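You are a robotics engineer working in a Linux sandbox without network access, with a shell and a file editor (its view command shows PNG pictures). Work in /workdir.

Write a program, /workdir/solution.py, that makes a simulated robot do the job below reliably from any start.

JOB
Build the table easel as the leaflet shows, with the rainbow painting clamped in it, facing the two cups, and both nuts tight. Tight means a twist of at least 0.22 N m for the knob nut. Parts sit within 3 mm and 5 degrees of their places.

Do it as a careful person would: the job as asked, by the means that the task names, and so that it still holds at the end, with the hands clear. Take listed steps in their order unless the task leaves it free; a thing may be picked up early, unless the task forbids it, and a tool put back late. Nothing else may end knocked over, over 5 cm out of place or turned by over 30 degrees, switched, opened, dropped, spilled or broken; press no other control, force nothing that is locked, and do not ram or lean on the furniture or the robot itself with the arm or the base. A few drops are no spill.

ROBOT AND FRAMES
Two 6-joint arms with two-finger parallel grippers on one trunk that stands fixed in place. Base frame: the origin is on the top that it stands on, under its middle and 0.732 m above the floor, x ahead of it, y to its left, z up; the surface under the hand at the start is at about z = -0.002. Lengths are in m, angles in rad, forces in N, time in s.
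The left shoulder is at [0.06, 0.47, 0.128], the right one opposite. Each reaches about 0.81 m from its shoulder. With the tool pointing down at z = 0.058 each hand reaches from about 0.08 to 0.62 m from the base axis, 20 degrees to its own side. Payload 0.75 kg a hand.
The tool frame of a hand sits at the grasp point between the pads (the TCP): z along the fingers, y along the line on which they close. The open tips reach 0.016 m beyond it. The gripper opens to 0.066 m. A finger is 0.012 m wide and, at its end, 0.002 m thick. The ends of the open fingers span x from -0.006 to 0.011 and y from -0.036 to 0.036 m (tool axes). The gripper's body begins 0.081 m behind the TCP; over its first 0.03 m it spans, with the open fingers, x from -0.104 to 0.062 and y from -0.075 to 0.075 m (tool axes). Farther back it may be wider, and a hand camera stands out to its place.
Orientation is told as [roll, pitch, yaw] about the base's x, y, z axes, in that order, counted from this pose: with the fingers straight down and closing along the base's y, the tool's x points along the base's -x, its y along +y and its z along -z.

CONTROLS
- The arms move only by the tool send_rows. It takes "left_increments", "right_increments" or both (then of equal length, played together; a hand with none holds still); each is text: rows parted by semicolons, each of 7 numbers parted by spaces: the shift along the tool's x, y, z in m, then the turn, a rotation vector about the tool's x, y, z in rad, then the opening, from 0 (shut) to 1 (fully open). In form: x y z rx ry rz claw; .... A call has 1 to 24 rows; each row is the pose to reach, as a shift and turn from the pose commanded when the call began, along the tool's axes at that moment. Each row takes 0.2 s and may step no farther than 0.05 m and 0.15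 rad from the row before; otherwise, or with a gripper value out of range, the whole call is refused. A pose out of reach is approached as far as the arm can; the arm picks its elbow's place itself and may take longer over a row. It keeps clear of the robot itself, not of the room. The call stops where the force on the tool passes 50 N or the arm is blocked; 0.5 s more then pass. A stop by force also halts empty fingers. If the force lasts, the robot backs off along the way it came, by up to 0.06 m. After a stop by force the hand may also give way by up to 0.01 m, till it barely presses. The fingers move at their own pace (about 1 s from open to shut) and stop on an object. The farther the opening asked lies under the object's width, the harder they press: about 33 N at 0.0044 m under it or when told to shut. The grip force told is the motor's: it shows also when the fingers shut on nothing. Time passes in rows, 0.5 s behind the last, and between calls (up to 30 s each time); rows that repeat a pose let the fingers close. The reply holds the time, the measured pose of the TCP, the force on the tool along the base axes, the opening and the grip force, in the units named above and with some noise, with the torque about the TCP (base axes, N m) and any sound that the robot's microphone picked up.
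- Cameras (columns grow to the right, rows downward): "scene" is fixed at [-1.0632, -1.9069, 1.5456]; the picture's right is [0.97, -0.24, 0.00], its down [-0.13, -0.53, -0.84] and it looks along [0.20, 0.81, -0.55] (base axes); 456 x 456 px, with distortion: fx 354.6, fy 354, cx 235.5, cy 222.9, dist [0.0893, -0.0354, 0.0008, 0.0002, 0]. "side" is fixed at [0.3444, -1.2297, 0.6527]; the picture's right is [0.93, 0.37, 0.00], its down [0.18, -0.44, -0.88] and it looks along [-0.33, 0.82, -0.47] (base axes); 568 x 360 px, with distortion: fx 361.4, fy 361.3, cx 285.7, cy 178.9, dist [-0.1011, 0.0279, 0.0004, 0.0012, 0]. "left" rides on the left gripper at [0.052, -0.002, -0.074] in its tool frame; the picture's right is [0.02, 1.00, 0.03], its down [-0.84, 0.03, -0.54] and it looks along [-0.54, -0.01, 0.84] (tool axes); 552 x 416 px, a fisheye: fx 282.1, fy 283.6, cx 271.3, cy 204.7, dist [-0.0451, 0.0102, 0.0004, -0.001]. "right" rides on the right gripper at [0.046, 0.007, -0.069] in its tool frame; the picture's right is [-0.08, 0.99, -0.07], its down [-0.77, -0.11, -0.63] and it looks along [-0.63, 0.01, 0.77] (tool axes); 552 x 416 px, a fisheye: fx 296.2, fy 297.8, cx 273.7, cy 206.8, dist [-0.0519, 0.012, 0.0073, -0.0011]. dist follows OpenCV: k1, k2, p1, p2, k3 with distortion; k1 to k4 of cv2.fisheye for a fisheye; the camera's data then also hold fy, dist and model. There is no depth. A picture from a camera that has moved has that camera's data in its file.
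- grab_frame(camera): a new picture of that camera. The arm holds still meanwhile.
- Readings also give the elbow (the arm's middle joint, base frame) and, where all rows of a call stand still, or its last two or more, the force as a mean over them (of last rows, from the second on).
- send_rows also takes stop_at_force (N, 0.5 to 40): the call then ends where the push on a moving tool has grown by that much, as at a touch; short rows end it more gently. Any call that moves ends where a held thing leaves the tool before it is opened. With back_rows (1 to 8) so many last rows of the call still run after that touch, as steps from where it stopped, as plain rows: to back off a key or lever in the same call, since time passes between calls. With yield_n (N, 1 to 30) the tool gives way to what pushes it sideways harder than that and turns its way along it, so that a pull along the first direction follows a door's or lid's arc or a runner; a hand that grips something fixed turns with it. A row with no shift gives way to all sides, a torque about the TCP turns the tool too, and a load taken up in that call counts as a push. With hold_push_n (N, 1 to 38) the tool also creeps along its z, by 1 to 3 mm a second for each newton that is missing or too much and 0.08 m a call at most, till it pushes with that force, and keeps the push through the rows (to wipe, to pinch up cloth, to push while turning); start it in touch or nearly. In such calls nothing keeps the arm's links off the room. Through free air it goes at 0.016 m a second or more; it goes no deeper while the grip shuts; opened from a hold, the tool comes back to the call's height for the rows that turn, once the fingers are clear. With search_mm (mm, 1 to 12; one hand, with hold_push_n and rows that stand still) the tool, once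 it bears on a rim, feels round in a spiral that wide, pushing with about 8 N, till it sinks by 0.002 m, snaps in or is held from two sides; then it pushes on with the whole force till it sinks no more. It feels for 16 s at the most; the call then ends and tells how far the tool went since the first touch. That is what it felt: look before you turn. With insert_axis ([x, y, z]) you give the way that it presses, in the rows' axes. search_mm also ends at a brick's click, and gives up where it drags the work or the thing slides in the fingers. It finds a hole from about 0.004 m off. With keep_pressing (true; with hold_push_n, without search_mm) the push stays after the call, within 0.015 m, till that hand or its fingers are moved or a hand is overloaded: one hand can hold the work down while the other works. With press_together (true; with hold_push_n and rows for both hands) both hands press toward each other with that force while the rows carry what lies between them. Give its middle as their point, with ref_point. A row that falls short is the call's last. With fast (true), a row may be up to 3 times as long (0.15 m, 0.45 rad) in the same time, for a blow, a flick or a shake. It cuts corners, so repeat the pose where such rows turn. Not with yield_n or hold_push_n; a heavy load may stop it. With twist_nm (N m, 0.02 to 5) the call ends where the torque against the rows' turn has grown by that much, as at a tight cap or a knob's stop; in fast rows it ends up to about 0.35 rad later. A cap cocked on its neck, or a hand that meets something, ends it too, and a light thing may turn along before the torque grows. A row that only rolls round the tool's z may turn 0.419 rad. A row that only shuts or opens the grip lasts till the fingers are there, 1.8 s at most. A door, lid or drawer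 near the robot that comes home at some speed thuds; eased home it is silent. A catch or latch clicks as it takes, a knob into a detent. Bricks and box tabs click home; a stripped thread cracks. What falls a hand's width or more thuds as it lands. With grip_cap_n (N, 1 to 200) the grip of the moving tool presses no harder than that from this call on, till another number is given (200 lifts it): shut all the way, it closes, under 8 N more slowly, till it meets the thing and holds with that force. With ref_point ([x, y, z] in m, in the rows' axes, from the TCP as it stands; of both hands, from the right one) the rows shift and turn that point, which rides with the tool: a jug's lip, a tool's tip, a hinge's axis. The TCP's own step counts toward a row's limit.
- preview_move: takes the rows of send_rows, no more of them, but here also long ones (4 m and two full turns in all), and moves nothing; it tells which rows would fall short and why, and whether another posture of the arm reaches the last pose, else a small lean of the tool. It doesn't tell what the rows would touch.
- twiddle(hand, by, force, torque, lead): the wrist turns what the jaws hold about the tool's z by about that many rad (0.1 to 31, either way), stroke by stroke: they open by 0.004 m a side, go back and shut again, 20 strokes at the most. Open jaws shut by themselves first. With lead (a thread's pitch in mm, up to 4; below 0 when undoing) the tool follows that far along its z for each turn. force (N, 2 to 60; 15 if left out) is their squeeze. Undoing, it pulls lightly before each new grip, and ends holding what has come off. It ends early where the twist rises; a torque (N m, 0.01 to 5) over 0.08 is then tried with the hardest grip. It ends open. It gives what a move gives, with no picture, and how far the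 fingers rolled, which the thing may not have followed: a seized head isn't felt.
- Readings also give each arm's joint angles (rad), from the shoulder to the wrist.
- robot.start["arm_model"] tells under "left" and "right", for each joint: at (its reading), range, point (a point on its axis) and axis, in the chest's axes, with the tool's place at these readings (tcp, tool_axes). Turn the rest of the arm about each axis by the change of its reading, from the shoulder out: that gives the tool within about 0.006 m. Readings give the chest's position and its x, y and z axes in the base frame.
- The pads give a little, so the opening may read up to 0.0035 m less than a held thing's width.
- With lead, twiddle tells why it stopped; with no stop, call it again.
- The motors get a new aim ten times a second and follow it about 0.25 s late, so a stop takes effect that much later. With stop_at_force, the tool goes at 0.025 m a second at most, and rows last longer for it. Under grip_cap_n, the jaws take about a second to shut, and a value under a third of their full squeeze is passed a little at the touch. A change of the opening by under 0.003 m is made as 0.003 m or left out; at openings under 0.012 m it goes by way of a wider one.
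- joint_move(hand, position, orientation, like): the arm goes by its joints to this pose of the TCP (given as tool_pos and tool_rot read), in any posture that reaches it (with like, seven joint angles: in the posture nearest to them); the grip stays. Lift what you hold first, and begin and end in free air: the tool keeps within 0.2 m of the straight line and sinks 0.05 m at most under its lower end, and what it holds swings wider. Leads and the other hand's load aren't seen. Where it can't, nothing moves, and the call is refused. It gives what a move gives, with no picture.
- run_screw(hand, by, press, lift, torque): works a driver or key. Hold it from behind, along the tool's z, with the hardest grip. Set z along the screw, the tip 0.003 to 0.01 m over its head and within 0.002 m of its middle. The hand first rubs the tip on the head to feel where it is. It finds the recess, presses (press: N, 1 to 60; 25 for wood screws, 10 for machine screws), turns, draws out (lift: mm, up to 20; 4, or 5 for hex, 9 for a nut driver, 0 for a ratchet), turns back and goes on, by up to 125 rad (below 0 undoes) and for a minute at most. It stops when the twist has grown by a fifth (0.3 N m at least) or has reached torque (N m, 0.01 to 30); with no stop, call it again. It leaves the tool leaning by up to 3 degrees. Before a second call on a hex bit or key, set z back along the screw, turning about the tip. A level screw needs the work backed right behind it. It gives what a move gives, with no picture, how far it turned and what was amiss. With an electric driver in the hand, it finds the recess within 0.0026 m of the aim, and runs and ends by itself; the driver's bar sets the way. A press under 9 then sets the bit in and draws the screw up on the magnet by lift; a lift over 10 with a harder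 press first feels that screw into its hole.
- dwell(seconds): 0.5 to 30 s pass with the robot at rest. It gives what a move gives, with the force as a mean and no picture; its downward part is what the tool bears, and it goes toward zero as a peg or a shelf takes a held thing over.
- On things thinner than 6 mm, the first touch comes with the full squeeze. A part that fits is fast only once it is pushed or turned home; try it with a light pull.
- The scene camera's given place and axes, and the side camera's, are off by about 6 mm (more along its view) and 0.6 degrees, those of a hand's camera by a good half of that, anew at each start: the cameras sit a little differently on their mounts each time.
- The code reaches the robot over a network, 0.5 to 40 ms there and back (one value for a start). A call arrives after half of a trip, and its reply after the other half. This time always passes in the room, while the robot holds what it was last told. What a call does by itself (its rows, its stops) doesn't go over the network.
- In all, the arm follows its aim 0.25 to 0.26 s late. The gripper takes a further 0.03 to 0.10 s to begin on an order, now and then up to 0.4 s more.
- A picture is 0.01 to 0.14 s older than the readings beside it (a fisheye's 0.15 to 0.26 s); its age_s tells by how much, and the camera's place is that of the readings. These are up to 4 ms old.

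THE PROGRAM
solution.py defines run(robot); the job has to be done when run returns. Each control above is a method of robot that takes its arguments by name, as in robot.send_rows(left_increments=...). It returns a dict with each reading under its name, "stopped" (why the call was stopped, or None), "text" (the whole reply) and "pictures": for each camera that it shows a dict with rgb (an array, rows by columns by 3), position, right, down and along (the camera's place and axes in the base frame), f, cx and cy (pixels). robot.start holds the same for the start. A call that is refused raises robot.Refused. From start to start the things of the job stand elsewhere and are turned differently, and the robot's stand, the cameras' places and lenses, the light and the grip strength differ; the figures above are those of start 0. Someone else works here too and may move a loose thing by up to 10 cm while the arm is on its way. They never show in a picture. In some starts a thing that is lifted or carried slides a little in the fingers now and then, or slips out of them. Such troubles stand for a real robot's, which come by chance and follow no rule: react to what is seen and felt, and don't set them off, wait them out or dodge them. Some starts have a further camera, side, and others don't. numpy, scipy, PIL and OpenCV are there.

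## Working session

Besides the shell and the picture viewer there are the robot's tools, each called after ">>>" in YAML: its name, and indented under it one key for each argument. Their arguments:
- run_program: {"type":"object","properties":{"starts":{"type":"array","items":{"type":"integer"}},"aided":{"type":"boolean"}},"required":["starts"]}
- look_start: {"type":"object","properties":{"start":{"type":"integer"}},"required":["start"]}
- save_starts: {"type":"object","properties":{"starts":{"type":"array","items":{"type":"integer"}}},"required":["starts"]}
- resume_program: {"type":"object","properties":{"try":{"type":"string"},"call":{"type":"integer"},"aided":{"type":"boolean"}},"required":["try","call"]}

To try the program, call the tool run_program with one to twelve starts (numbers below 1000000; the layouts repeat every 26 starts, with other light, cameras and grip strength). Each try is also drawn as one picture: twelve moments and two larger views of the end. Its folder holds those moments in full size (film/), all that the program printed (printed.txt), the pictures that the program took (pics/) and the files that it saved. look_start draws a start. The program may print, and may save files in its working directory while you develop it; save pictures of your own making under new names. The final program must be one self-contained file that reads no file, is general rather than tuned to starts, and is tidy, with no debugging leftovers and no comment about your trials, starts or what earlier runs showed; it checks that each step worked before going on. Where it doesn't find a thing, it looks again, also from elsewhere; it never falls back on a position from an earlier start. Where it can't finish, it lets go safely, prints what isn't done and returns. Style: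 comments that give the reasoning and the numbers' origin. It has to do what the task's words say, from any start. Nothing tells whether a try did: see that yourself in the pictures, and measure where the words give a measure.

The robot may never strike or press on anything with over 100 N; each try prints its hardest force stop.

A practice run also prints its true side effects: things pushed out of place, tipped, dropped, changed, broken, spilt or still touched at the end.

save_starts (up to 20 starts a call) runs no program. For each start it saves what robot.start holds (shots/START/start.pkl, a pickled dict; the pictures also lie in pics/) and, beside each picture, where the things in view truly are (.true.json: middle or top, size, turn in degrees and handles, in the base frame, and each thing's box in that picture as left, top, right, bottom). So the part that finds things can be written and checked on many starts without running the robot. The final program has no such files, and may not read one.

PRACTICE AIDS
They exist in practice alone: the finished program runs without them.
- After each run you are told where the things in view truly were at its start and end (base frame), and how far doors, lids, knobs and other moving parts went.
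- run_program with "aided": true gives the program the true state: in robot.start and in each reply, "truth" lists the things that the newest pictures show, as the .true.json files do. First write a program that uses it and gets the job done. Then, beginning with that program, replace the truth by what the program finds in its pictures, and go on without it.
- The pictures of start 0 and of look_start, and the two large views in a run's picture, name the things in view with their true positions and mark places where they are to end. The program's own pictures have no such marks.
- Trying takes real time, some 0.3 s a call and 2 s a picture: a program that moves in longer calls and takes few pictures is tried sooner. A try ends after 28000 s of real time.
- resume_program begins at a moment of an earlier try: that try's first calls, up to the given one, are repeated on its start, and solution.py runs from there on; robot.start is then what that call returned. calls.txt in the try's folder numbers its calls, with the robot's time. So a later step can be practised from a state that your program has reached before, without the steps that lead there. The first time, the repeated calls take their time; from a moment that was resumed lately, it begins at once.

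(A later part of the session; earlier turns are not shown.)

```bash
cd /workdir && cat src/k_look.py src/l_hand.py
```

```text
# ----------------------------------------------------------------------------
# Moving about and looking
# ----------------------------------------------------------------------------

PAIRS = ("upright", "nut", "cup", "peg")
AT_REST = ((0.1, 0.05), (3, 3))       # mm and degrees by which a part may have moved: hardly, or by a nudge
PARKED = -20       # degrees: turned outward, an arm is out of the other's way
# Inward turn, reach, height, tilt and roll of the first pictures: a near ring and a far one. The hands
# stay as high as they start, and roll so that the fingers don't hide the same things each time.
SURVEY = ([(inward, 0.2, 0.28, -20, roll) for inward, roll in ((-35, 0), (10, 20), (50, -20), (92, 0))]
          + [(inward, 0.33, 0.29, -3, roll) for inward, roll in ((80, 20), (55, -20), (28, 20), (0, -20), (-28, 0))])


class Bench:
    """The robot at its table, and all that it knows of what lies there."""

    def __init__(self, robot):
        self.belief, self.ground, self.random = Belief(), Ground(), np.random.default_rng(0)
        self.arms = [Arm(robot, self.belief, side) for side in ("left", "right")]
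        self.arms[1].other, self.arms[0].other = self.arms
        self.parts = [Part(self.belief, kind) for kind in KINDS.values() for _ in range(1 + (kind.name in PAIRS))]
        self.base = self.parts[0]
        self.belief.fixed = [Body(shape, shift(*arm.kin.shoulder[:2])) for arm in self.arms for shape in (ARM_PLATE, ARM_COLUMN)]
        self.belief.fixed += [Body(MAST, np.eye(4)), Body(WALL, np.eye(4))]

    def try_to_go(self, arm, posture):
        arm.regain_aim()
        for margin in (20 * MM, 12 * MM, 5 * MM):
            path = Space(arm, self.ground).path(arm.posture, posture, margin, self.random)
            if path:
                arm.trim = np.zeros(6)
                arm.follow(path, 0.7 if arm.load else 1)
                return True
        return False

    def go(self, arm, posture):
        if not self.try_to_go(arm, posture):
            raise Trouble(f"the {arm.side} arm finds no clear way")

    def park(self, arm):
        if travel(arm.posture, arm.above(PARKED)) > 0.1:
            self.go(arm, arm.above(PARKED))

    def view(self, points, distance, arms=None, **wishes):
        """A picture of these points, taken by the nearer free hand that can get at them; None if neither can."""
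        free = arms or [arm for arm in self.arms if not arm.load]
        for farther, arm in itertools.product((1, 1.3, 1.7, 2.3), sorted(free, key=lambda a: norm(points.mean(0) - a.kin.shoulder))):
            space = Space(arm, self.ground, other_arm=bool(arm.other.load))
            for posture in space.viewpoints(points, farther * distance, self.random, **wishes)[:1]:
                if not arm.other.load:
                    self.park(arm.other)
                if self.try_to_go(arm, posture):
                    if arm.opening < OPEN:
                        arm.grip(OPEN)
                    return arm.picture()
        LOG("no view")
        return None

    def track(self, picture, part, slack=AT_REST):
        """Fit a part where it is thought to be; failing that, allow for ever more movement (mm, degrees).

        Tells how well it fits, or None if the picture shows too little of it.
        """
        before, best = self.belief.save(), (0, None)
        for i, (mm, degrees) in enumerate(slack):
            part.may_have_moved(mm, degrees)
            fit = Fit(picture, part)
            if fit.count < 12 and i == 0:
                return None
            # The least movement that explains the picture is the likeliest.
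            quality = fit.quality and fit.quality * fit.colour_match() - 0.04 * i - 0.1 * max(0, norm(fit.x) - 4)
            LOG("  fit", part.name, mm, fit.count, round(quality, 2), round(norm(fit.x), 1), level=2)
            if quality > best[0]:
                fit.accept()
                best = quality, self.belief.save()
            self.belief.restore(before)
            if quality > 0.8:
                break
        if best[0] > 0.5:
            self.belief.restore(best[1])
        return best[0]

    def review(self, picture, but=()):
        """Fit the parts nearby: they tell where the camera is. A loose one that is missing is sought round its place."""
        for part in self.parts:
            if part.known and part not in but and part is not picture.arm.other.load and prominence(picture, part.body) > 0.5:
                quality = self.track(picture, part, AT_REST[:1 if part.seat else 2])
                if quality is not None and quality < 0.35 and part.parent is None and prominence(picture, part.body) > 2:
                    middle = part.body.middle[:2]
                    part.missed = not self.detect(part, [picture], middle - 0.13, middle + 0.13, 0.66)
                    LOG("missing", part.name, round(quality, 2), part.missed, (part.body.middle[:2] - middle) * 1e3)

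    def unsettle(self):
        """After the easel has been touched, its parts may be anywhere within their play."""
        self.base.may_have_moved(1, 0.7)
        for part in self.parts:
            if part.seat and part.parent is part.seat:
                part.seat.expect(max(part.seat.offset()[0], 0) if part.seat.thread or not part.seat.checked else 0)

    def detect(self, part, pictures, low=BENCH[0], high=BENCH[1], least=0.58):
        chart = Chart(pictures, np.maximum(low, BENCH[0]), np.minimum(high, BENCH[1]))
        candidates = [c for rest in part.kind.rests for c in chart.candidates(rest, self.belief.size, 8)]
        return choose(part, sorted(candidates, key=lambda c: -c[0])[:12], pictures, least=least)

    def survey(self):
        """Find everything, and learn the arms' errors from seeing the same parts in many postures."""
        for arm in self.arms:
            self.park(arm)
        pictures = []
        for arm in self.arms:
            for place in SURVEY:
                self.go(arm, arm.above(*place))
                pictures.append(arm.picture())
            learn_camera(arm, pictures[-len(SURVEY):])
        # Till the errors are known the pictures disagree by centimetres, so the base is sought in each alone.
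        rest, unlearnt = self.base.kind.rests[0], self.belief.cov.copy()
        candidates = [c for picture in pictures for c in Chart([picture], *BENCH, 6 * MM).candidates(rest, 1, 2)]
        if not choose(self.base, sorted(candidates, key=lambda c: -c[0])[:8], pictures, mm=30):
            raise Trouble("the base is nowhere to be seen")
        # That first step was too large for a linear filter: keep where it led, but learn the certainty anew.
        self.belief.cov = unlearnt
        rest.put(self.base, self.base.T, 30, 8)
        examine(self.base, pictures, 10)
        self.belief.fixed += find_leaflets(pictures)
        for part in self.parts[1:]:
            self.detect(part, pictures)
        self.ground.update(pictures, self.belief.bodies())
        for arm in self.arms:
            eyes = []
            for _ in range(4):
                picture = self.view(self.base.body.world(BASE.sparse), 0.22, [arm], unlike=eyes)
                if picture:
                    self.review(picture)
                    eyes.append(picture.eye)

    def inspect(self, part):
        """Look at a loose part from close by. If it has been moved, or was never found, search for it."""
        part.missed, middle = False, part.body.middle
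        picture = part.known and self.view(part.body.world(part.shape.sparse), 0.1 + part.shape.radius, elevation=(45, 85))
        if picture:
            self.review(picture, but=[part])
            # From afar a part's two ends can be mixed up, so other poses get their chance too.
            quality = self.track(picture, part) or 0
            if self.detect(part, [picture], middle[:2] - 0.06, middle[:2] + 0.06, max(0.6, quality + 0.04)) or quality > 0.6:
                return
            LOG("lost", part.name, quality)
        self.search(part)

    def search(self, part):
        """Look round where the part was last, then all over the table."""
        places = [np.array([x, y, 0]) for y in np.linspace(-0.56, 0.56, 6) for x in (0.13, 0.35, 0.57)]
        last = part.body.middle * [1, 1, 0]
        places = [last] * 3 * part.known + sorted(places, key=lambda place: norm(place - last))
        part.known, pictures = False, []
        for place in places:
            patch = place + 0.1 * np.array([[x, y, 0.2] for x in (-1, 0, 1) for y in (-1, 0, 1)])
            picture = self.view(patch, 0.24, elevation=(50, 88), unlike=[p.eye for p in pictures[-2:]])
            if picture:
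                pictures = pictures[-2:] + [picture]
                self.review(picture)
                if self.detect(part, pictures, place[:2] - 0.25, place[:2] + 0.25):
                    return
        raise Trouble(f"a {part.name} is nowhere to be seen")


# ----------------------------------------------------------------------------
# Taking, setting down and fitting parts
# ----------------------------------------------------------------------------

IN_HAND = ((0.7, 0.7), (5, 8), (8, 30))      # mm and degrees by which a held part may have slid


class Fitter(Bench):
    setbacks = 0       # how often the step in hand has failed

    def handling(self, part, *custom):
        """After a setback the costs are shaken up, so that the same thing isn't tried again and again."""
        handling = Handling(part, self.arms, self.ground, *custom)
        handling.holding += self.random.uniform(0, 0.5 * min(self.setbacks, 4), handling.holding.shape)
        return handling

    def reach(self, arm, part, hold, opening, out, beyond=0.0, push=4 * MM):
        """Bring the tool to a pose on a part, looking twice more on the way in. Tells how far short it stopped."""
        self.park(arm.other)
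        arm.grip(opening)
        self.go(arm, arm.postures(moved(part.T @ hold, STANDOFF * out))[0])
        for _ in range(2):
            picture = arm.picture()
            self.review(picture, but=[part])
            quality = self.track(picture, part, AT_REST[:1 if part.seat else 2])
            if quality is not None and quality < 0.4 and not part.seat:
                raise Trouble(f"the {part.name} is no longer where it was")
            start = moved(part.T @ hold, STANDOFF * out)
            if max(arm.miss(start, [PAD], out)) > 2 * MM:
                arm.settle(start, -out, [PAD], 1 * MM)
        arm.release = opening
        return STANDOFF - arm.glide(start, -out, STANDOFF + beyond, 8 * MM, push)

    def pinch(self, part, arm, grasp):
        size = self.belief.size
        hold = part.kind.grasps(size)[grasp]
        LOG("take", arm.side, part.name, part.kind.pads[grasp][:3, 3] * 1e3, hold[:3, 2], hold[:3, 0])
        if self.reach(arm, part, hold, part.kind.openings(size)[grasp], withdrawal(part.T @ hold)) < 3 * MM:
            arm.shut()
        LOG("gone", gap(part.T @ hold, arm.T) * 1e3, "width", round(arm.width * 1e3, 1))
        # The pads give by up to 3.5 mm.
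        if not -4.5 * MM < arm.width - part.kind.widths[grasp] * size < 1 * MM:
            raise Trouble(f"the fingers didn't close on the {part.name}")

    def take(self, part, arm, grasp):
        """Pinch a part and count it as the hand's load. Closing centres it between the pads and squares it to them."""
        self.pinch(part, arm, grasp)
        pad = scaled(part.kind.pads[grasp], self.belief.size)
        actual = pad @ small(gap(np.eye(4), inv(part.T @ pad) @ arm.T @ shift(*PAD)) * [1, 0, 1, 0, 1, 0])
        part.put(arm.T @ shift(*PAD) @ inv(actual), spread((1.5, 0.3, 1.5), (1.5, 2, 1), actual), arm)
        arm.load = part

    def pick_up(self, handling, costs):
        """Lift a part off the table by the cheapest grasp. Tells the arm."""
        arm, grasp = handling.best(costs)
        self.take(handling.part, arm, grasp)
        arm.straight(moved(arm.T, 1.5 * STANDOFF * Z))
        self.check_hold(arm)
        return arm

    def check_hold(self, arm, picture=None):
        picture = picture or arm.picture()
        self.review(picture, but=[arm.load])
        return self.track(picture, arm.load, IN_HAND)

    def let_go(self, arm):
        """Open the hand and draw it back."""
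        opening, arm.load, arm.release = arm.release, None, None
        arm.wish = arm.posture      # take the push off first, or the hand would spring forward
        arm.grip(opening)
        arm.straight(moved(arm.T, STANDOFF * withdrawal(arm.T)), 0.2)

    def set_down(self, arm, T):
        part = arm.load
        self.go(arm, arm.postures(moved(T, 1.5 * STANDOFF * Z) @ inv(part.value))[0])
        self.check_hold(arm)
        start = moved(T, 10 * MM * Z) @ inv(part.value)
        arm.settle(start, -Z, [PAD], 2 * MM)
        arm.glide(start, -Z, 11 * MM, 4 * MM, push=3 * MM)
        Rest(part.shape, T[2, :3]).put(part, T, 3, 3)
        self.let_go(arm)

    def put_aside(self, arm):
        """Set down what the hand holds, however it holds it."""
        self.park(arm.other)
        handling = self.handling(arm.load, arm.load.kind.alike @ inv(arm.load.value), arm.release)
        handling.holding[self.arms.index(arm.other)] = np.inf
        spot, costs = handling.stopover(self.random)
        self.set_down(handling.best(costs)[0], spot)

    def fetch(self, seats):
        """Take up the part, with the grasp, that suits one of these seats best. Tells the arm and the seat."""
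        kind = seats[0].kind
        loose = [part for part in self.parts if part.kind is kind and not part.seat]
        if not any(part.known for part in loose):
            self.search(loose[0])
        # Of two alike parts, the one farther in goes first, and to the seat that is farther from the other one.
        known = sorted((part for part in loose if part.known), key=lambda part: abs(part.T[1, 3]))
        part = known[self.setbacks // 2 % len(known)]
        seat = max(seats, key=lambda seat: sum(norm(gap(seat.T, other.T)[:3]) for other in known if other is not part))
        for _ in range(5):
            self.inspect(part)
            handling = self.handling(part)
            here = handling.on_table(part.T) + handling.holding
            finish = handling.in_seat(seat).min(0)
            spot, by_table = handling.stopover(self.random, here, finish)
            LOG("fetch", part.name, "direct", (here + finish).min(), "by table", by_table.min(), "here", here.min(), "finish", finish.min())
            if (here + finish).min() < by_table.min():
                return self.pick_up(handling, here + finish), seat
            self.set_down(self.pick_up(handling, by_table), spot)
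        raise Trouble(f"no grasp of the {part.name} suits its place")

    def doubt(self, part, seat):
        """How unsure it is, across the way in, where a held part's guides are against what they are to meet."""
        across, doubts = np.eye(3) - np.outer(seat.way, seat.way), []
        for point, host in zip(seat.guides(seat.before(seat.depth)), [host.part for host in seat.hosts] or [self.base]):
            A = across @ twists(shift(*-point))[:3] @ (part.jacobian() - host.jacobian())
            doubts.append(math.sqrt(np.trace(A @ self.belief.cov @ A.T)))
        return max(doubts)

    def watch(self, arm, seat, eyes):
        """Have the other hand look at the held part and its seat together: then the arms' errors drop out."""
        mouth = seat.guides(seat.before(seat.depth))
        points = (mouth[:, None] + 14 * MM * np.vstack([np.eye(3), -np.eye(3)])).reshape(-1, 3)
        picture = self.view(points, 0.11 + norm(mouth[-1] - mouth[0]) / 3, elevation=(5, 70), unlike=eyes[-2:]) or arm.picture()
        eyes.append(picture.eye)
        self.check_hold(arm, picture)

    def carry(self, arm, seat):
        """Bring the held part before its seat, in that one of its alike poses which suits the arm best."""
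        part, space = arm.load, Space(arm, self.ground, but=[arm.load], other_arm=False)
        stages = np.array([seat.before(back) for back in np.linspace(0, seat.depth + STANDOFF, 6)])
        postures, margin = arm.postures(stages[:, None] @ part.kind.alike @ inv(part.value))
        # The balls that stand for the hand are up to 2 mm stouter than it is.
        gaps = np.min([space.clearance(stage, arm.release, reaching_in=True) for stage in postures], 0) + 2 * MM
        costs = strain(margin.min(0) + 0.03) + np.where(gaps > 0, 2 * MM / (abs(gaps) + 0.2 * MM), np.inf)
        if not np.isfinite(costs.min()):
            raise Trouble(f"as it is held now, the {part.name} can't be put in")
        part.relabel(inv(part.kind.alike[costs.argmin()]))
        self.go(arm, postures[-1, costs.argmin()])

    def insert(self, arm, seat):
        """Put the held part into its seat. Where it meets an edge on the way, back off and look again."""
        def tool(back, aside=0.0):
            return moved(seat.before(back), aside * self.base.T[:3, 1]) @ inv(part.value)

        self.carry(arm, seat)
        part, eyes, run_up = arm.load, [], 5 * MM
        for _ in range(6):
            self.check_hold(arm)
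            for look in range(5):
                guides = seat.guides(part.value)
                across, along = arm.miss(tool(seat.depth + run_up), guides, seat.way)
                LOG("insert miss", round(across * 1e3, 1), round(along * 1e3, 1), "doubt", round(self.doubt(part, seat) * 1e3, 2))
                if self.base.missed:
                    self.inspect(self.base)
                    across = np.inf
                if across > 15 * MM:
                    self.park(arm.other)
                    self.carry(arm, seat)
                    guides = seat.guides(part.value)
                if across > 0.7 * MM or along > 3 * MM:
                    arm.settle(tool(seat.depth + run_up), seat.way, guides, (0.5 if look else 1.5) * MM)
                if look and across < 3 * MM and self.doubt(part, seat) < (0.4 + 0.15 * look) * MM:
                    break
                self.watch(arm, seat, eyes)
            for end, aside in seat.narrows * self.belief.size:
                gone = arm.glide(tool(seat.depth, aside), seat.way, end, 3 * MM, push=6 * MM)
                LOG("entered", round(gone * 1e3, 1), "of", round(end * 1e3, 1))
                if gone < end - 1 * MM:
                    break
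            else:
                part.seat, seat.part, seat.checked = seat, part, False
                arm.glide(tool(0, aside / 2), seat.way, 1 * MM, 8 * MM)
                LOG("short", np.array(seat.offset()) * 1e3)
                return self.leave(arm)
            LOG("blocked at", gap(seat.before(seat.depth), part.T) * 1e3, DEV['reply'][arm.side + '_contact_force'], arm.other.picture() and '')
            arm.straight(tool(seat.depth + run_up), 0.1)
            self.unsettle()
        raise Trouble(f"the {part.name} doesn't go in")

    def leave(self, arm):
        """Let go of a part that has gone in."""
        arm.load.seat.expect(max(arm.load.seat.offset()[0], 0))
        self.unsettle()
        self.let_go(arm)

    def press(self, seat):
        """Push a peg home with the shut fingertips."""
        end = PEG.low[2] * self.belief.size * Z
        tools = np.array([pose(rot(a * Z) @ rot(lean * DEG * X), end - 3 * MM * Z) @ roll @ shift(*-TIP)
                          for a in np.arange(16) * math.pi / 8 for lean in (20, 35, 50) for roll in ring(2)])
        handling = self.handling(seat.part, tools)
        arm, k = handling.best(handling.at([seat.part.T], [-STANDOFF * seat.way])[0] + handling.holding)
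        LOG("press", arm.side, tools[k][:3, 2])
        # The tips start 3 mm off the peg, and go on to 2.5 mm beyond where it should end, as the upright yields.
        self.reach(arm, seat.part, tools[k], 0.0, -seat.way, seat.offset()[0] + 5.5 * MM, push=7 * MM)
        arm.straight(moved(arm.T, -6 * MM * seat.way), 0.1)
        self.let_go(arm)
        seat.expect(0)
        self.unsettle()
```

```bash
cd /workdir && cat src/m_job.py; cat tools/hooks.py exp/j1.py tools/res tmp/p2.py
```

```text
# ----------------------------------------------------------------------------
# The job
# ----------------------------------------------------------------------------

FOOTPRINT = Shape([box(100, (-112, 70), (0, BEAM_TOP))], step=12 * MM)
# Where the beam should stand for both hands to reach every seat (m ahead of the robot), going by the
# grasp planner: with the cups toward the robot, and with the cups away from it.
STANDS = ((-90 * DEG, 0.22, 0.29), (90 * DEG, 0.19, 0.26))
STROKE = 5.4       # rad: the range of the hand's roll, less a margin


class Job(Fitter):

    def __init__(self, robot):
        super().__init__(robot)
        self.steps = leaflet_steps(self.base)
        self.seats = [seat for seats in self.steps.values() for seat in seats]
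        self.plan = [("find the parts", self.survey), ("bring the base within reach", self.place_base)]
        for name in self.steps:
            self.plan.append((f"fit the {name}" + "s" * (name in PAIRS), partial(self.complete, name)))
        self.plan += [("check the finished easel", self.last_check), ("clear the hands", self.stand_clear)]

    def misplacement(self, places):
        """0 for the best place (x, y, yaw) of the base, 1 at the edge of those that will do."""
        x, y, yaw = np.moveaxis(places, -1, 0)
        return np.min([np.linalg.norm([(2 * x - near - far) / (far - near), y / 0.05, wrap(yaw - facing) / (20 * DEG)], axis=0)
                       for facing, near, far in STANDS], 0)

    def base_route(self):
        """Poses through which to slide the base to a good place, past the boards and as few parts as can be."""
        chart, size, base = self.ground.chart, self.belief.size, self.base
        points = np.dstack([chart.grid, np.full(chart.grid.shape[:2], 10 * MM)])
        fixed = np.min([self.ground.clutter] + [body.distance(points) for body in self.belief.fixed], 0)
        fixed -= ndimage.distance_transform_edt(fixed <= 0) * chart.cell
        loose = [part for part in self.parts[1:] if part.known and not part.seat]
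        layers = [fixed] + [part.body.distance(points * [1, 1, 0] + part.body.middle * Z) for part in loose]
        rim = FOOTPRINT.points[FOOTPRINT.points[:, 2] == 0] @ [size, size * 1j, 0]
        now = np.r_[base.T[:2, 3], heading(base.T[:3, 0])]

        def along(routes):
            corners = np.concatenate([np.tile(now, (len(routes), 1, 1)), routes.reshape(-1, 3, 3)], 1)
            return np.concatenate([np.linspace(corners[:, i], corners[:, i + 1], 7, axis=1) for i in range(3)], 1)

        def cost(routes):
            places = along(routes)
            swept = (places[..., :2] @ [1, 1j])[..., None] + rim * np.exp(1j * places[..., 2:])
            cells = np.stack([swept.real, swept.imag], -1)
            gaps = np.array([chart.read(layer, cells).min(2) for layer in layers])
            lack = np.maximum(np.minimum(gaps[:, :, :1] - 2 * MM, 12 * MM) - gaps, 0).max(2)
            length = abs(np.diff(swept, axis=1)).max(2).sum(1)
            return lack[0] / (3 * MM) + (lack[1:] > 0).sum(0) + 2 * self.misplacement(places[:, -1]) ** 2 + 3 * length, lack

        facing, near, far = self.random.choice(STANDS, 1500).T
        ends = np.c_[self.random.uniform(near, far), 0 * near, now[2] + wrap(facing - now[2])]
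        shares = np.sort(np.c_[self.random.uniform(size=(len(ends), 3, 2)), np.ones((len(ends), 3, 1))]).transpose(0, 2, 1)
        routes = (now + shares * (ends - now)[:, None]).reshape(-1, 9)
        route = seek(lambda routes: cost(routes)[0], routes, [0.04, 0.04, 0.2] * 2 + [0.02, 0.02, 0.1], self.random)
        LOG("route", now, route, cost(route[None])[0], cost(route[None])[1].ravel() * 1e3)
        return ([shift(x, y) @ turn(yaw * Z) for x, y, yaw in along(route[None])[0]],
                [part for part, lack in zip(loose, cost(route[None])[1][1:, 0]) if lack > 0])

    def place_base(self):
        """The tops of the uprights are within both hands' reach only with the base near the robot and square to it."""
        for _ in range(12):
            if self.misplacement(np.r_[self.base.T[:2, 3], heading(self.base.T[:3, 0])]) < 1.2:
                return
            route, in_the_way = self.base_route()
            if in_the_way:
                self.inspect(in_the_way[0])
                handling = self.handling(in_the_way[0])
                spot, costs = handling.stopover(self.random, handling.on_table(handling.part.T) + handling.holding,
                                                keep_out=[Body(FOOTPRINT, T, 1.3 * self.belief.size) for T in route[::2]])
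                self.set_down(self.pick_up(handling, costs), spot)
            else:
                self.slide_base(route)
        raise Trouble("the base can't be brought within reach")

    def slide_base(self, route):
        """Slide the base by a side rail, as far along the route as one grasp allows."""
        handling = self.handling(self.base)
        costs = np.maximum.accumulate(handling.at(route, [0 * Z]) + handling.slant(route) + handling.holding)
        last = max(np.isfinite(costs.min((1, 2))).sum() - 1, 1)
        arm, grasp = handling.best(costs[last])
        self.take(self.base, arm, grasp)
        hold = inv(route[0]) @ arm.T
        arm.follow(arm.postures(np.array(route[:last + 1]) @ hold)[0], 0.25)
        self.base.kind.rests[0].put(self.base, route[last], 6, 4)
        self.let_go(arm)
        self.inspect(self.base)

    def look_at(self, seat, eyes):
        """Measure a fitted part: at home if it is to be seen there, else along the way in. Tells whether it was seen."""
        part, last = seat.part, max(seat.offset()[0], 0)
        points = Body(part.shape, seat.before(last / 2), self.belief.size).world(part.shape.sparse)
        end_on = [points.mean(0) - seat.way] * 3      # from there it wouldn't show how far in the part is
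        picture = self.view(points, 0.09 + part.shape.radius + last / 2, elevation=(3, 65), unlike=eyes[-2:] + end_on)
        if not picture:
            raise Trouble(f"no hand finds a place to look at the {part.name} from")
        eyes.append(picture.eye)
        self.review(picture, but=[part])
        before, best = self.belief.save(), (0.5, None)
        for back in [seat.thread, last, *np.linspace(0, seat.depth, 3 + int(seat.depth / (12 * MM)))]:
            seat.expect(back)
            quality = self.track(picture, part) or 0
            if quality > best[0]:
                best = quality + 0.08, self.belief.save()
            self.belief.restore(before)
            if quality > 0.65:
                break
        self.belief.restore(best[1] or before)
        LOG("look_at", part.name, round(best[0] - 0.08, 2), np.array(seat.offset()) * [1e3, 1e3, 1 / DEG], TRUE(seat))
        return best[1] is not None

    def check(self, seat):
        """Make sure that a part sits within the 3 mm and 5 degrees allowed, less what the measurement may err."""
        part, eyes, sightings = seat.part, [], 0
        for look in range(4):
            if self.look_at(seat, eyes):
                sightings += 1
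                short, across, turned = seat.offset()
                if part.name == "peg" and short > (1 + 0.5 * look) * MM:
                    self.press(seat)
                elif short < seat.thread + 2.4 * MM and across < 2.6 * MM and turned < 4.5 * DEG or part.name == "peg":
                    seat.checked = True
                    return
            if look == 1:
                self.inspect(self.base)
                self.unsettle()
        later = [other for other in self.seats[self.seats.index(seat):] if other.part and other.kind is not seat.kind]
        if later or seat.strokes:
            raise Trouble(f"the {part.name} is built in, but isn't in its place")
        if sightings > 1:
            return self.refit(seat)
        part.fall()
        part.seat = seat.part = None
        raise Trouble(f"the {part.name} isn't in its place")

    def refit(self, seat):
        """Take a part that sits askew or short of home, draw it out and put it in again."""
        part, handling = seat.part, self.handling(seat.part)
        arm, grasp = handling.best(handling.at([part.T], [0 * Z])[0] + handling.in_seat(seat)[0] + handling.holding)
        self.take(part, arm, grasp)
        arm.glide(seat.before(0) @ inv(part.value), -seat.way, seat.depth + 10 * MM, 8 * MM, push=8 * MM)
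        if seat.offset()[0] < seat.depth:
            raise Trouble(f"the {part.name} doesn't come out")
        part.seat = seat.part = None
        self.unsettle()
        self.insert(arm, seat)

    def hold_base(self, arm):
        handling = self.handling(self.base)
        handling.holding[self.arms.index(arm.other)] = np.inf
        self.pinch(self.base, *handling.best(handling.at([self.base.T], [0 * Z])[0] + handling.holding))
        self.unsettle()

    def tighten(self, seat):
        """Turn a nut by some strokes. The first six run it down, in a grip too light to harm the thread.

        Then the other hand holds the base, or the easel would turn along, and they go on in twos, firmly.
        """
        def tool(up):
            # At this height the tips hold the nut all the way down and still clear the head rail by 5 mm.
            T = pose(TOOL_DOWN, seat.before(14 * MM + up)[:3, 3])
            return T @ turn((-STROKE / 2 - arm.postures(T)[0][5]) * Z)

        arm, firmly = min(self.arms, key=lambda arm: norm(seat.T[:3, 3] - arm.kin.shoulder)), seat.strokes >= 6
        if seat.strokes > 24:
            raise Trouble("the nut doesn't get tight")
        (self.hold_base if firmly else self.park)(arm.other)
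        arm.grip(56 * MM)
        self.go(arm, arm.postures(tool(STANDOFF))[0])
        for _ in range(2 if firmly else 6 - seat.strokes):
            self.review(arm.picture())
            arm.release = arm.opening
            arm.settle(tool(0), -Z, [PAD], 1 * MM)
            seat.strokes += 1
            if firmly:
                over = self.pull_tight(arm)
                seat.thread, seat.checked = seat.thread * (not over), not over
            else:
                arm.shut(6)
                over = arm.roll(STROKE, twist_nm=0.15)["stopped"]
                seat.strokes = 6 if over else seat.strokes
            LOG("stroke", seat.strokes, round(arm.q[5], 2), round(arm.width * 1e3, 1), gap(seat.T, arm.T)[:3] * 1e3, TRUE(seat))
            arm.wish = arm.posture
            arm.grip(arm.release)
            arm.straight(moved(arm.T, 15 * MM * Z))
            arm.release = None
            seat.expect(max(seat.thread - seat.strokes * STROKE / (2 * math.pi) * PITCH * MM, 0))
            self.unsettle()
            arm.regain_aim()
            if not seat.thread:
                break
            arm.follow([arm.postures(tool(STANDOFF))[0]], 1.1)
            if over:
                break
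        if firmly:
            self.let_go(arm.other)

    def pull_tight(self, arm):
        """One firm stroke, step by step. Tells whether the nut got tight in it.

        The hand's roll tells the twist, less what the joint's own friction shows when it turns empty.
        """
        def twist(angle):
            return arm.roll(angle)[arm.side + "_torque"][2]

        friction, twists = np.mean([twist(0.05) for _ in range(4)]), np.zeros(1)
        arm.shut()
        # Once the nut is down the twist grows by 0.6 N m a rad. It is read to 0.025: three times over 0.3 is no chance.
        while arm.wish[5] < STROKE / 2 - 0.1 and arm.width > 22 * MM:
            twists = np.append(twists, twist(0.3 if twists[-1] < 0.1 else 0.07) - friction)
            LOG("  pull", round(friction, 2), twists[-1:], round(arm.width * 1e3, 1), level=2)
            if sum(twists[-5:] > 0.3) > 2 or twists[-1] > 0.45:
                return True
        return False

    def complete(self, name):
        """Do one step of the leaflet, or what is left of it."""
        seats = self.steps[name]
        for _ in range(40):
            unchecked = [seat for seat in self.seats if seat.part and not seat.checked]
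            empty = [seat for seat in self.seats[:self.seats.index(seats[-1]) + 1] if not seat.part]
            slack = [seat for seat in seats if seat.thread]
            if self.base.missed:
                self.inspect(self.base)
            elif unchecked:
                self.check(unchecked[-1])
            elif empty or slack:
                MARK(name)
                if empty:
                    self.insert(*self.fetch([seat for seat in empty if seat.kind is empty[0].kind]))
                else:
                    self.tighten(slack[0])
                # The pegs sit loosely, and walk outward whenever the frame is handled.
                for seat in self.steps["peg"]:
                    seat.checked &= name in ("peg", "cup")
            else:
                return
        raise Trouble(f"the {name} doesn't stay in its place")

    def last_check(self):
        for seat in self.steps["peg"]:
            self.press(seat)
        for seat in self.seats:
            seat.checked = False
        self.complete("cup")

    def stand_clear(self):
        for arm in self.arms:
            self.park(arm)

    def free_hands(self):
        """After a setback: leave a part that has gone in where it is, and set any other one down."""
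        for arm in self.arms:
            part = arm.load
            if part is self.base:
                part.kind.rests[0].put(part, shift(*part.T[:2, 3]) @ turn(heading(part.T[:3, 0]) * Z), 6, 4)
                part.missed = True
            elif part and part.seat:
                self.leave(arm)
            elif part:
                arm.shut()
                self.put_aside(arm)
            if arm.release is not None:
                self.let_go(arm)

    def work(self):
        """Go through the plan. A step that fails is taken up again where it stands, eight times at the most."""
        while self.plan and self.setbacks < 8:
            name, step = self.plan[0]
            try:
                self.free_hands()
                MARK(name)
                step()
                self.plan, self.setbacks = self.plan[1:], 0
            except Trouble as trouble:
                print(f"Setback ({name}): {trouble}.")
                LOG("TROUBLE", trouble)
                self.setbacks += 1


def run(robot):
    job = Job(robot)
    job.work()
    undone = [name for name, _ in job.plan[:-1]]
    if job.plan:
        job.plan, job.setbacks = job.plan[-1:], 0
        job.work()
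    print("Not done: " + ", ".join(undone) + "." if undone else "The easel is built and both nuts are tight.")
# ---- development hooks (not part of the final program)
import resource,pickle,os,sys,time,traceback,io
np.set_printoptions(precision=2,suppress=True,linewidth=200)
DEV=dict(calls=0,pic=0,t0=time.time(),log=None,truth={},pending=None,clock=0)
def LOG(*a,level=1):
    if DEV['log'] is None: DEV['log']=open('log.txt','w')
    print('%d|%4d'%(level,DEV['calls']),*a,file=DEV['log'],flush=True)
    if level==0: print(*a)
class Proxy:
    def __init__(s,r): s.r=r;s.start=r.start;s.Refused=r.Refused
    def __getattr__(s,n):
        def f(**k):
            DEV['calls']+=1;o=getattr(s.r,n)(**k);DEV['reply']=o if 'left_width' in o else DEV.get('reply');DEV['clock']=o.get('clock',DEV['clock'])
            if n=='grab_frame': DEV['truth']=o.get('truth') or []
            elif n!='preview_move':
                x=[l for l in o['text'].split('\n') if 'joints allow' not in l and not l.startswith(('left_','right_','chest','clock','truth','stops so far')) and l.strip()]
                if x: LOG('SAID',n,x,o['stopped'])
            return o
        return f
def _globals():
    G={id(v):k for k,v in globals().items() if isinstance(v,Shape)};G.update({id(v):'KINDS[%r]'%k for k,v in KINDS.items()});return G
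def snapshot(obj,path):
    G=_globals()
    class P(pickle.Pickler):
        def persistent_id(s,o):
            if isinstance(o,Proxy): return 'DEV["robot"]'
            if isinstance(o,type) and globals().get(o.__name__) is o: return o.__name__
            return G.get(id(o))
    P(open(path,'wb')).dump(obj)
def unsnap(path):
    class U(pickle.Unpickler):
        def persistent_load(s,k): return eval(k)
    return U(open(path,'rb')).load()
def flush_pic():
    """Save the last picture with the state after it was used."""
    if DEV['pending']:
        n,p,tr=DEV['pending'];DEV['pending']=None;job=DEV['job'];rgb,g=p.rgb,job.ground
        p=copy.copy(p);p.rgb,job.ground=rgb.astype(np.uint8),None
        for k in('sight','tones','ink','edges'): vars(p).pop(k,None)
        snapshot((p,job,tr),'st/p%03d.pkl'%n);job.ground=g
_pic,_call=Arm.picture,Arm.call
def picture(s):
    flush_pic();p=_pic(s);DEV['pic']+=1;LOG('PIC',DEV['pic'],s.side);DEV['pending']=(DEV['pic'],p,DEV['truth']);return p
def call(s,*a,**k): flush_pic();return _call(s,*a,**k)
Arm.picture,Arm.call=picture,call
def mark(name):
    job=DEV['job'];flush_pic();job.ground.chart.pictures=[]
    snapshot((job,DEV['calls'],DEV['pic']),'st/c%04d.pkl'%DEV['calls']);LOG('MARK',name,'real',round(time.time()-DEV['t0']),'cpu',round(time.process_time()),'clock',DEV['clock'],'rss',resource.getrusage(0).ru_maxrss//1024)
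def begin(robot):
    os.makedirs('st',exist_ok=True);DEV['robot']=Proxy(robot);DEV['reply']=robot.start
    if RESUME and robot.start.get('clock',1)>0: DEV['job'],DEV['calls'],DEV['pic']=unsnap(RESUME)
    else: DEV['job']=Job(DEV['robot'])
    return DEV['job']
RESUME=None
MARK=mark
NAMES={'base':'easel base','peg':'ledge peg','painting':'rainbow painting','nut':'knob nut','cup':'steel cup'}
def TRUE(seat):
    """True offset (easel axes, mm) of the seat's part from its place, and its tilt, where the truth shows it."""
    for t in DEV['truth']:
        if t['name']=='easel base': DEV['base']=t
    b=DEV.get('base');c=[t for t in DEV['truth'] if t['name']==NAMES.get(seat.kind.name,seat.kind.name)]
    if not b or not c: return ''
    s=b['size'][0]/.2;R=rot(b['yaw']*DEG*Z);o=[((np.array(t['centre'])-b['centre'])@R+BASE.middle*s-apply(seat.local,seat.kind.shape.middle)*s)*1e3 for t in c]
    k=np.argmin([norm(v) for v in o]);return 'TRUE %s tilt %s'%(o[k].round(1),c[k].get('tilt'))

# Tries run side by side in little memory: one at a time does the survey's large computation.
import fcntl,ctypes
_choose,_view=choose,Bench.view
def choose(thing,c,pictures,**k):
    if len(pictures)>10 and not DEV.get('lock'): DEV['lock']=open('/workdir/tmp/lock%d'%(os.getpid()%2),'w');fcntl.flock(DEV['lock'],fcntl.LOCK_EX)
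    return _choose(thing,c,pictures,**k)
def view(s,*a,**k):
    if DEV.get('lock'):
        for p in s.ground.chart.pictures: vars(p).clear()
        Picture.likeness.cache_clear();Picture.edge_distance.cache_clear();DEV.pop('lock').close()
    ctypes.CDLL('libc.so.6').malloc_trim(0);return _view(s,*a,**k)
Bench.view=view
def run(robot):
    job=begin(robot)
    try:
        job.work();mark('end');print([n for n,_ in job.plan][:1],DEV['calls'])
    except Exception: LOG(traceback.format_exc()[-500:],level=0)
    flush_pic()
#!/bin/bash
# res RUN CALL [exp] : build a dev program that resumes from that checkpoint
d=$(ls -d /workdir/runs/$1* | tail -1)
printf "RESUME='%s/st/c%04d.pkl'\n" $d $2 > /workdir/tmp/resume.py
python3 /workdir/tools/build.py dev /workdir/tools/hooks.py /workdir/tmp/resume.py ${3:-/workdir/exp/j1.py}
from off import *
import time
for run,c in (('038_start0',501),('038_start1',283),('038_start4',562)):
    job=ck(run,c);job.setbacks=0
    for part in job.parts:
        if part.name=='peg' and not part.seat and part.known:
            t=time.time();h=job.handling(part);here=h.on_table(part.T)+h.holding
            seat=[s for s in job.steps['peg'] if not s.part][0]
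            fin=h.in_seat(seat).min(0);spot,bt=h.stopover(job.random,here,fin)
            print(run,part.T[:3,3]*1e3,(here+fin).min(),bt.min(),spot[:3,3],time.time()-t)
            for a,g in np.argwhere(np.isfinite(here)):
                T=part.T@h.grasps[g];arm=job.arms[a];q,m=arm.postures(T)
                print('  ',a,g,part.kind.widths[g],'z',T[:3,2],'x',T[:3,0],'room %.0f'%(arm.kin.elbow_room(T)*1e3),'cost %.2f'%here[a,g])
for run,c in (('038_start2',1651),('038_start3',1226),('038_start5',996)):
    job=ck(run,c);job.setbacks=0;h=job.handling(job.base);c=h.at([job.base.T],[0*Z])[0]+h.holding
    for a in(0,1): g=c[a].argmin();print(run,a,np.isfinite(c[a]).sum(),c[a,g].round(2),job.base.kind.pads[g][:3,3]*1e3,h.grasps[g][:3,2])
```

```bash
cd /workdir && cat tools/off.py tools/mo.py tools/lq; ls runs | tail -12; tools/lq 038_start4 480 620 | head -70
```

```text
"""Offline access to dev runs: from off import *; job=ck('016_start9',151); show('016_start9',[43,44])"""
import sys,glob,os;sys.path.insert(0,'/workdir/tools')
exec(open('/workdir/tools/dev.py').read())
class Fake:
    Refused=Exception
    def preview_move(s,**k): return {'text':''}
DEV={'robot':Fake()}
def rundir(r): return sorted(glob.glob(f'/workdir/runs/{r}*'))[-1]
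def unsnap(path):
    class U(pickle.Unpickler):
        def persistent_load(s,k): return eval(k)
    return U(open(path,'rb')).load()
def ck(r,n=None): return unsnap(f'{rundir(r)}/st/c{n:04d}.pkl' if n else sorted(glob.glob(rundir(r)+'/st/c*'))[-1])[0]
def pic(r,n):
    p,job,tr=unsnap(f'{rundir(r)}/st/p{n:03d}.pkl');p.rgb=p.rgb.astype(np.float32)
    if glob.glob(rundir(r)+'/st/c*'): job.ground=ck(r).ground
    return p,job,tr
def show(r,ns,cols=2,f=1.5,raw=False,crop=None):
    ims=[]
    for n in ns:
        p,job,tr=pic(r,n)
        im=cv2.resize(p.rgb.astype(np.uint8),None,fx=f,fy=f,interpolation=cv2.INTER_CUBIC) if raw else overlay(p,job.belief,f,mask=False)
        if crop: im=im[::-1,::-1][int(crop[1]*f):int(crop[3]*f),int(crop[0]*f):int(crop[2]*f)][::-1,::-1]
        ims.append(im)
    sheet(ims,min(cols,len(ims)),labels=list(ns))
if __name__=='__main__':
    a=sys.argv;show(a[1],eval('list(%s)'%a[2]) if 'range' in a[2] else [int(x) for x in a[2].split(',')],**eval('dict(%s)'%(a[3] if len(a)>3 else '')))
"""mo.py RUN:pic[:part[:radius]] ... : overlays from several runs, cropped about a part if one is named"""
from off import *
def crop(run,n,name=None,r=80,size=450):
    p,job,tr=pic(run,int(n));p.locate();r=int(r)
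    if not name: return overlay(p,job.belief,1.1,mask=False)
    part=max([q for q in job.parts if q.name.startswith(name)],key=lambda q:prominence(p,q.body)+.01/norm(q.body.middle-p.eye))
    f=size/(2*r);p.sight;p.rgb=255*(p.rgb/255)**.75;im=cv2.resize(p.rgb.astype(np.uint8),None,fx=f,fy=f,interpolation=cv2.INTER_CUBIC)
    for t in job.belief.things:
        if t.known:
            for u in Outline(p,t.body,job.belief.bodies(but=[t])).pixels: cv2.circle(im,tuple(int(round((a*f+(f-1)/2)*16)) for a in u),14,(0,255,0),-1,cv2.LINE_AA,4)
    return cv2.getRectSubPix(im,(size,size),tuple(map(float,p.project(part.body.middle)*f)))
if __name__=='__main__':
    a=[x.split(':') for x in sys.argv[1:]];sheet([crop(*x) for x in a],min(4 if len(a[0])>2 else 3,len(a)),labels=[x[0][-2:]+':'+x[1] for x in a])
#!/bin/bash
# lq RUN from to [level] : compact log without pictures/settles
/workdir/tools/lg "$@" | grep -vE "PIC|settle|insert miss|MARK" | sed -E 's/([0-9]\.[0-9]{2})[0-9]+/\1/g; s/  +/ /g' | cut -c1-160
031_start20
032_start20
033_start20
034_start20
035_start9
037_start9
038_start0
038_start1
038_start2
038_start3
038_start4
038_start5
 524 TROUBLE a peg is nowhere to be seen
 527 missing nut 0.1 True [0. 0.]
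 562 fetch peg direct inf by table inf here 1.55 finish 0.24
 562 TROUBLE there is no way to move the peg
 563 SAID send_rows ["left hand out of reach, approached as far as the arm can: row 1 (row 1: the arm would meet the robot's body; short by 0.00 m and 0.0 rad)"
 563 TROUBLE the left arm was stopped: out of reach
 586 fetch peg direct inf by table inf here 1.17 finish 0.24
 586 TROUBLE there is no way to move the peg
 608 fetch peg direct inf by table inf here 1.20 finish 0.24
 608 TROUBLE there is no way to move the peg
```

```bash
cd /workdir && cat src/e_belief.py
```

```text
# ----------------------------------------------------------------------------
# What is known: one Kalman filter over the arms' errors, the kit's size and all poses.
# Its frame is the base frame, levelled and lowered so that z = 0 is the table's top.
# ----------------------------------------------------------------------------

class Belief:
    def __init__(self):
        self.cov, self.members = np.zeros((0, 0)), []
        self.stand = Numbers(self, [0, 0, 6 * MM, 0.002, 0.002, 0])     # "up to about 1 cm higher or lower"
        self.growth = Numbers(self, [0.045])                            # sizes differ "by some percent"
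        self.things, self.fixed = [], []

    @property
    def size(self):
        return 1 + self.growth.value[0]

    def enrol(self, member, n):
        member.index = len(self.cov) + np.arange(n)
        self.cov = np.pad(self.cov, (0, n))
        self.members.append(member)

    def loosen(self, member, cov, keep=1.0):
        """Add doubt about a member; with keep = 0 all that was known of it goes first."""
        self.cov[:, member.index] *= keep
        self.cov[member.index] *= np.reshape(keep, (-1, 1))
        self.cov[np.ix_(member.index, member.index)] += cov

    def row(self, *terms):
        """A Jacobian over the whole state from (member, block) pairs."""
        J = np.zeros((len(terms[0][1]), len(self.cov)))
        for member, block in terms:
            J[:, member.index] += block
        return J

    def learn(self, A, information, pull):
        """Kalman update by a measurement of A x, given in information form."""
        across = self.cov @ A.T
        gain = across @ np.linalg.inv(np.eye(len(A)) + information @ A @ across)
        self.cov = self.cov - gain @ information @ across.T
        self.cov = (self.cov + self.cov.T) / 2
        step = gain @ pull
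        for member in self.members:
            member.correct(step[member.index])

    def save(self):
        return self.cov.copy(), [dict(vars(member)) for member in self.members]

    def restore(self, saved):
        self.cov = saved[0].copy()
        for member, state in zip(self.members, saved[1]):
            vars(member).update(state)

    def bodies(self, but=()):
        return self.fixed + [thing.body for thing in self.things if thing.known and thing not in but]


class Numbers:
    def __init__(self, belief, sigma):
        self.sigma, self.value = np.array(sigma, float), np.zeros(len(sigma))
        belief.enrol(self, len(sigma))
        belief.loosen(self, np.diag(self.sigma ** 2))

    def correct(self, step):
        self.value = self.value + step

    @property
    def T(self):
        return small(self.value)


def small(step):
    return pose(rot(step[3:6]), step[:3])


class Thing:
    """A rigid thing. Its pose is kept against its parent: the table (None), a hand or a seat."""

    def __init__(self, belief, name, shape, growth=None):
        self.belief, self.name, self.shape = belief, name, shape
        self.growth = growth or belief.growth
        self.parent, self.value, self.known = None, np.eye(4), False
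        belief.enrol(self, 6)
        belief.things.append(self)

    def correct(self, step):
        self.value = self.value @ small(step)

    @property
    def T(self):
        return self.value if self.parent is None else self.parent.T @ self.value

    @property
    def body(self):
        return Body(self.shape, self.T, 1 + self.growth.value[0])

    def jacobian(self):
        J = self.belief.row((self, twists(self.T)))
        return J if self.parent is None else J + self.parent.jacobian()

    def put(self, T, cov, parent=None):
        """Start afresh at this pose; cov is in the thing's own axes."""
        self.parent, self.known = parent, True
        self.value = T if parent is None else inv(parent.T) @ T
        self.belief.loosen(self, cov, keep=0)

    def relabel(self, same):
        """Count the thing's axes anew, after a turn that leaves it the same."""
        cov, J = self.belief.cov, twists(inv(same))
        cov[self.index] = J @ cov[self.index]
        cov[:, self.index] = cov[:, self.index] @ J.T
        self.value = self.value @ same

    def level(self, T=None):
        """A frame at the thing's middle with the table's axes, told in the thing's own."""
        return pose((self.T if T is None else T)[:3, :3].T, self.shape.middle)

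    def may_have_moved(self, mm, degrees):
        """A loose thing slides on the table, a held one between the pads; a fitted one may shift any way."""
        if self.parent is None:
            doubt = spread((mm, mm, 0), (0, 0, degrees), self.level())
        elif isinstance(self.parent, ArmModel):
            doubt = spread((mm, 0, mm), (degrees / 6, degrees, degrees / 10), inv(self.value) @ shift(*PAD))
        else:
            doubt = spread(mm / 2, degrees / 2, self.level())
        self.belief.loosen(self, doubt)


class ArmModel:
    """Where an arm truly is, given what its motors read."""

    def __init__(self, belief, start, side):
        self.belief, self.side = belief, side
        self.kin = Kinematics(start["arm_model"][side], np.array(start["chest position"]))
        # Most of the "2 to 6 degrees" is a steady offset of each joint, largest at the wrist.
        self.offset = Numbers(belief, [0.025, 0.02, 0.02, 0.06, 0.04, 0.07])
        self.sag = Numbers(belief, [0, 0.02, 0.03, 0.03, 0.03, 0])       # rad per m of lever under gravity
        self.foot = Numbers(belief, [1.5 * MM] * 3 + [0.004, 0.004, 0])
        self.bracket = Numbers(belief, [3 * MM] * 3 + [0.004] * 3)
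        self.drift = Numbers(belief, [0.001] * 3 + [0.002] * 3)          # the rest; it changes with posture
        self.tick = Numbers(belief, [0.0006] * 6)                        # readings come in steps of 0.0015 rad
        self.q = self.drift.q = self.kin.from_reading(start[side + "_joint angles"])
        self.width = start[side + "_width"]
        camera = start["pictures"][side]
        axes = Rotation.from_matrix(np.column_stack([camera["right"], camera["down"], camera["along"]]))
        read = pose(from_rpy(start[side + "_tool_rot"]), start[side + "_tool_pos"])
        self.told_mount = inv(read) @ pose(axes.as_matrix(), camera["position"])

    @property
    def mount(self):
        return self.told_mount @ self.bracket.T

    @property
    def root(self):
        shoulder = shift(*self.kin.shoulder)
        return self.belief.stand.T @ shoulder @ self.foot.T @ inv(shoulder)

    def levers(self, q):
        """Each joint's lever to a weight in the hand."""
        J = self.kin.joint_twists(q)
        return -J[2] - np.cross(J[3:].T, apply(self.kin.forward(q), -0.1 * Z))[:, 2]

    def error(self, q):
        return self.offset.value + self.sag.value * self.levers(q) + self.drift.value + self.tick.value

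    def true_pose(self, q):
        return self.root @ self.kin.forward(q + self.error(q))

    @property
    def T(self):
        return self.true_pose(self.q)

    @property
    def posture(self):
        return self.q + self.error(self.q)

    def postures(self, T):
        """True joint angles for true poses, and their margin to the limits."""
        return self.kin.solve(inv(self.root) @ T, self.offset.value)

    def jacobian(self, q=None):
        q = self.q if q is None else q
        J = self.kin.joint_twists(q + self.error(q))
        return self.belief.row((self.belief.stand, np.eye(6)), (self.foot, twists(shift(*self.kin.shoulder))),
                               (self.offset, J), (self.sag, J * self.levers(q)), (self.drift, J), (self.tick, J))

    def assume(self, q):
        """Forget as much of the passing errors as going to this reading changes."""
        for numbers, keep in ((self.tick, 1.0 * (abs(q - self.drift.q) < 5e-4)),
                              (self.drift, math.exp(-norm(q - self.drift.q) / 0.7))):
            numbers.value = numbers.value * keep
            self.belief.loosen(numbers, np.diag((1 - keep ** 2) * numbers.sigma ** 2), keep)
        self.drift.q = q

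    def hand_balls(self, width):
        finger = FINGER_BALLS + [0, width / 2, 0, 0]
        camera = np.r_[apply(self.mount, -0.009 * Z), 0.013]
        return np.vstack([finger, finger * [1, -1, 1, 1], HAND_BALLS, camera])

    def balls(self, postures, width):
        """The whole arm as balls: centres for each true posture, and radii."""
        T, elbow, wrist, _ = self.kin.chain(np.atleast_2d(postures))
        hand = self.hand_balls(width)
        along = np.linspace(0, 0.9, 8)[:, None]
        centres = [hand[:, :3] @ T[:, :3, :3].transpose(0, 2, 1) + T[:, None, :3, 3]]
        centres += [elbow[:, None] + along * (end - elbow)[:, None] for end in (wrist, self.kin.shoulder)]
        return apply(self.root, np.concatenate(centres, 1)), np.r_[hand[:, 3], [0.038] * 8, [0.06] * 8]
```

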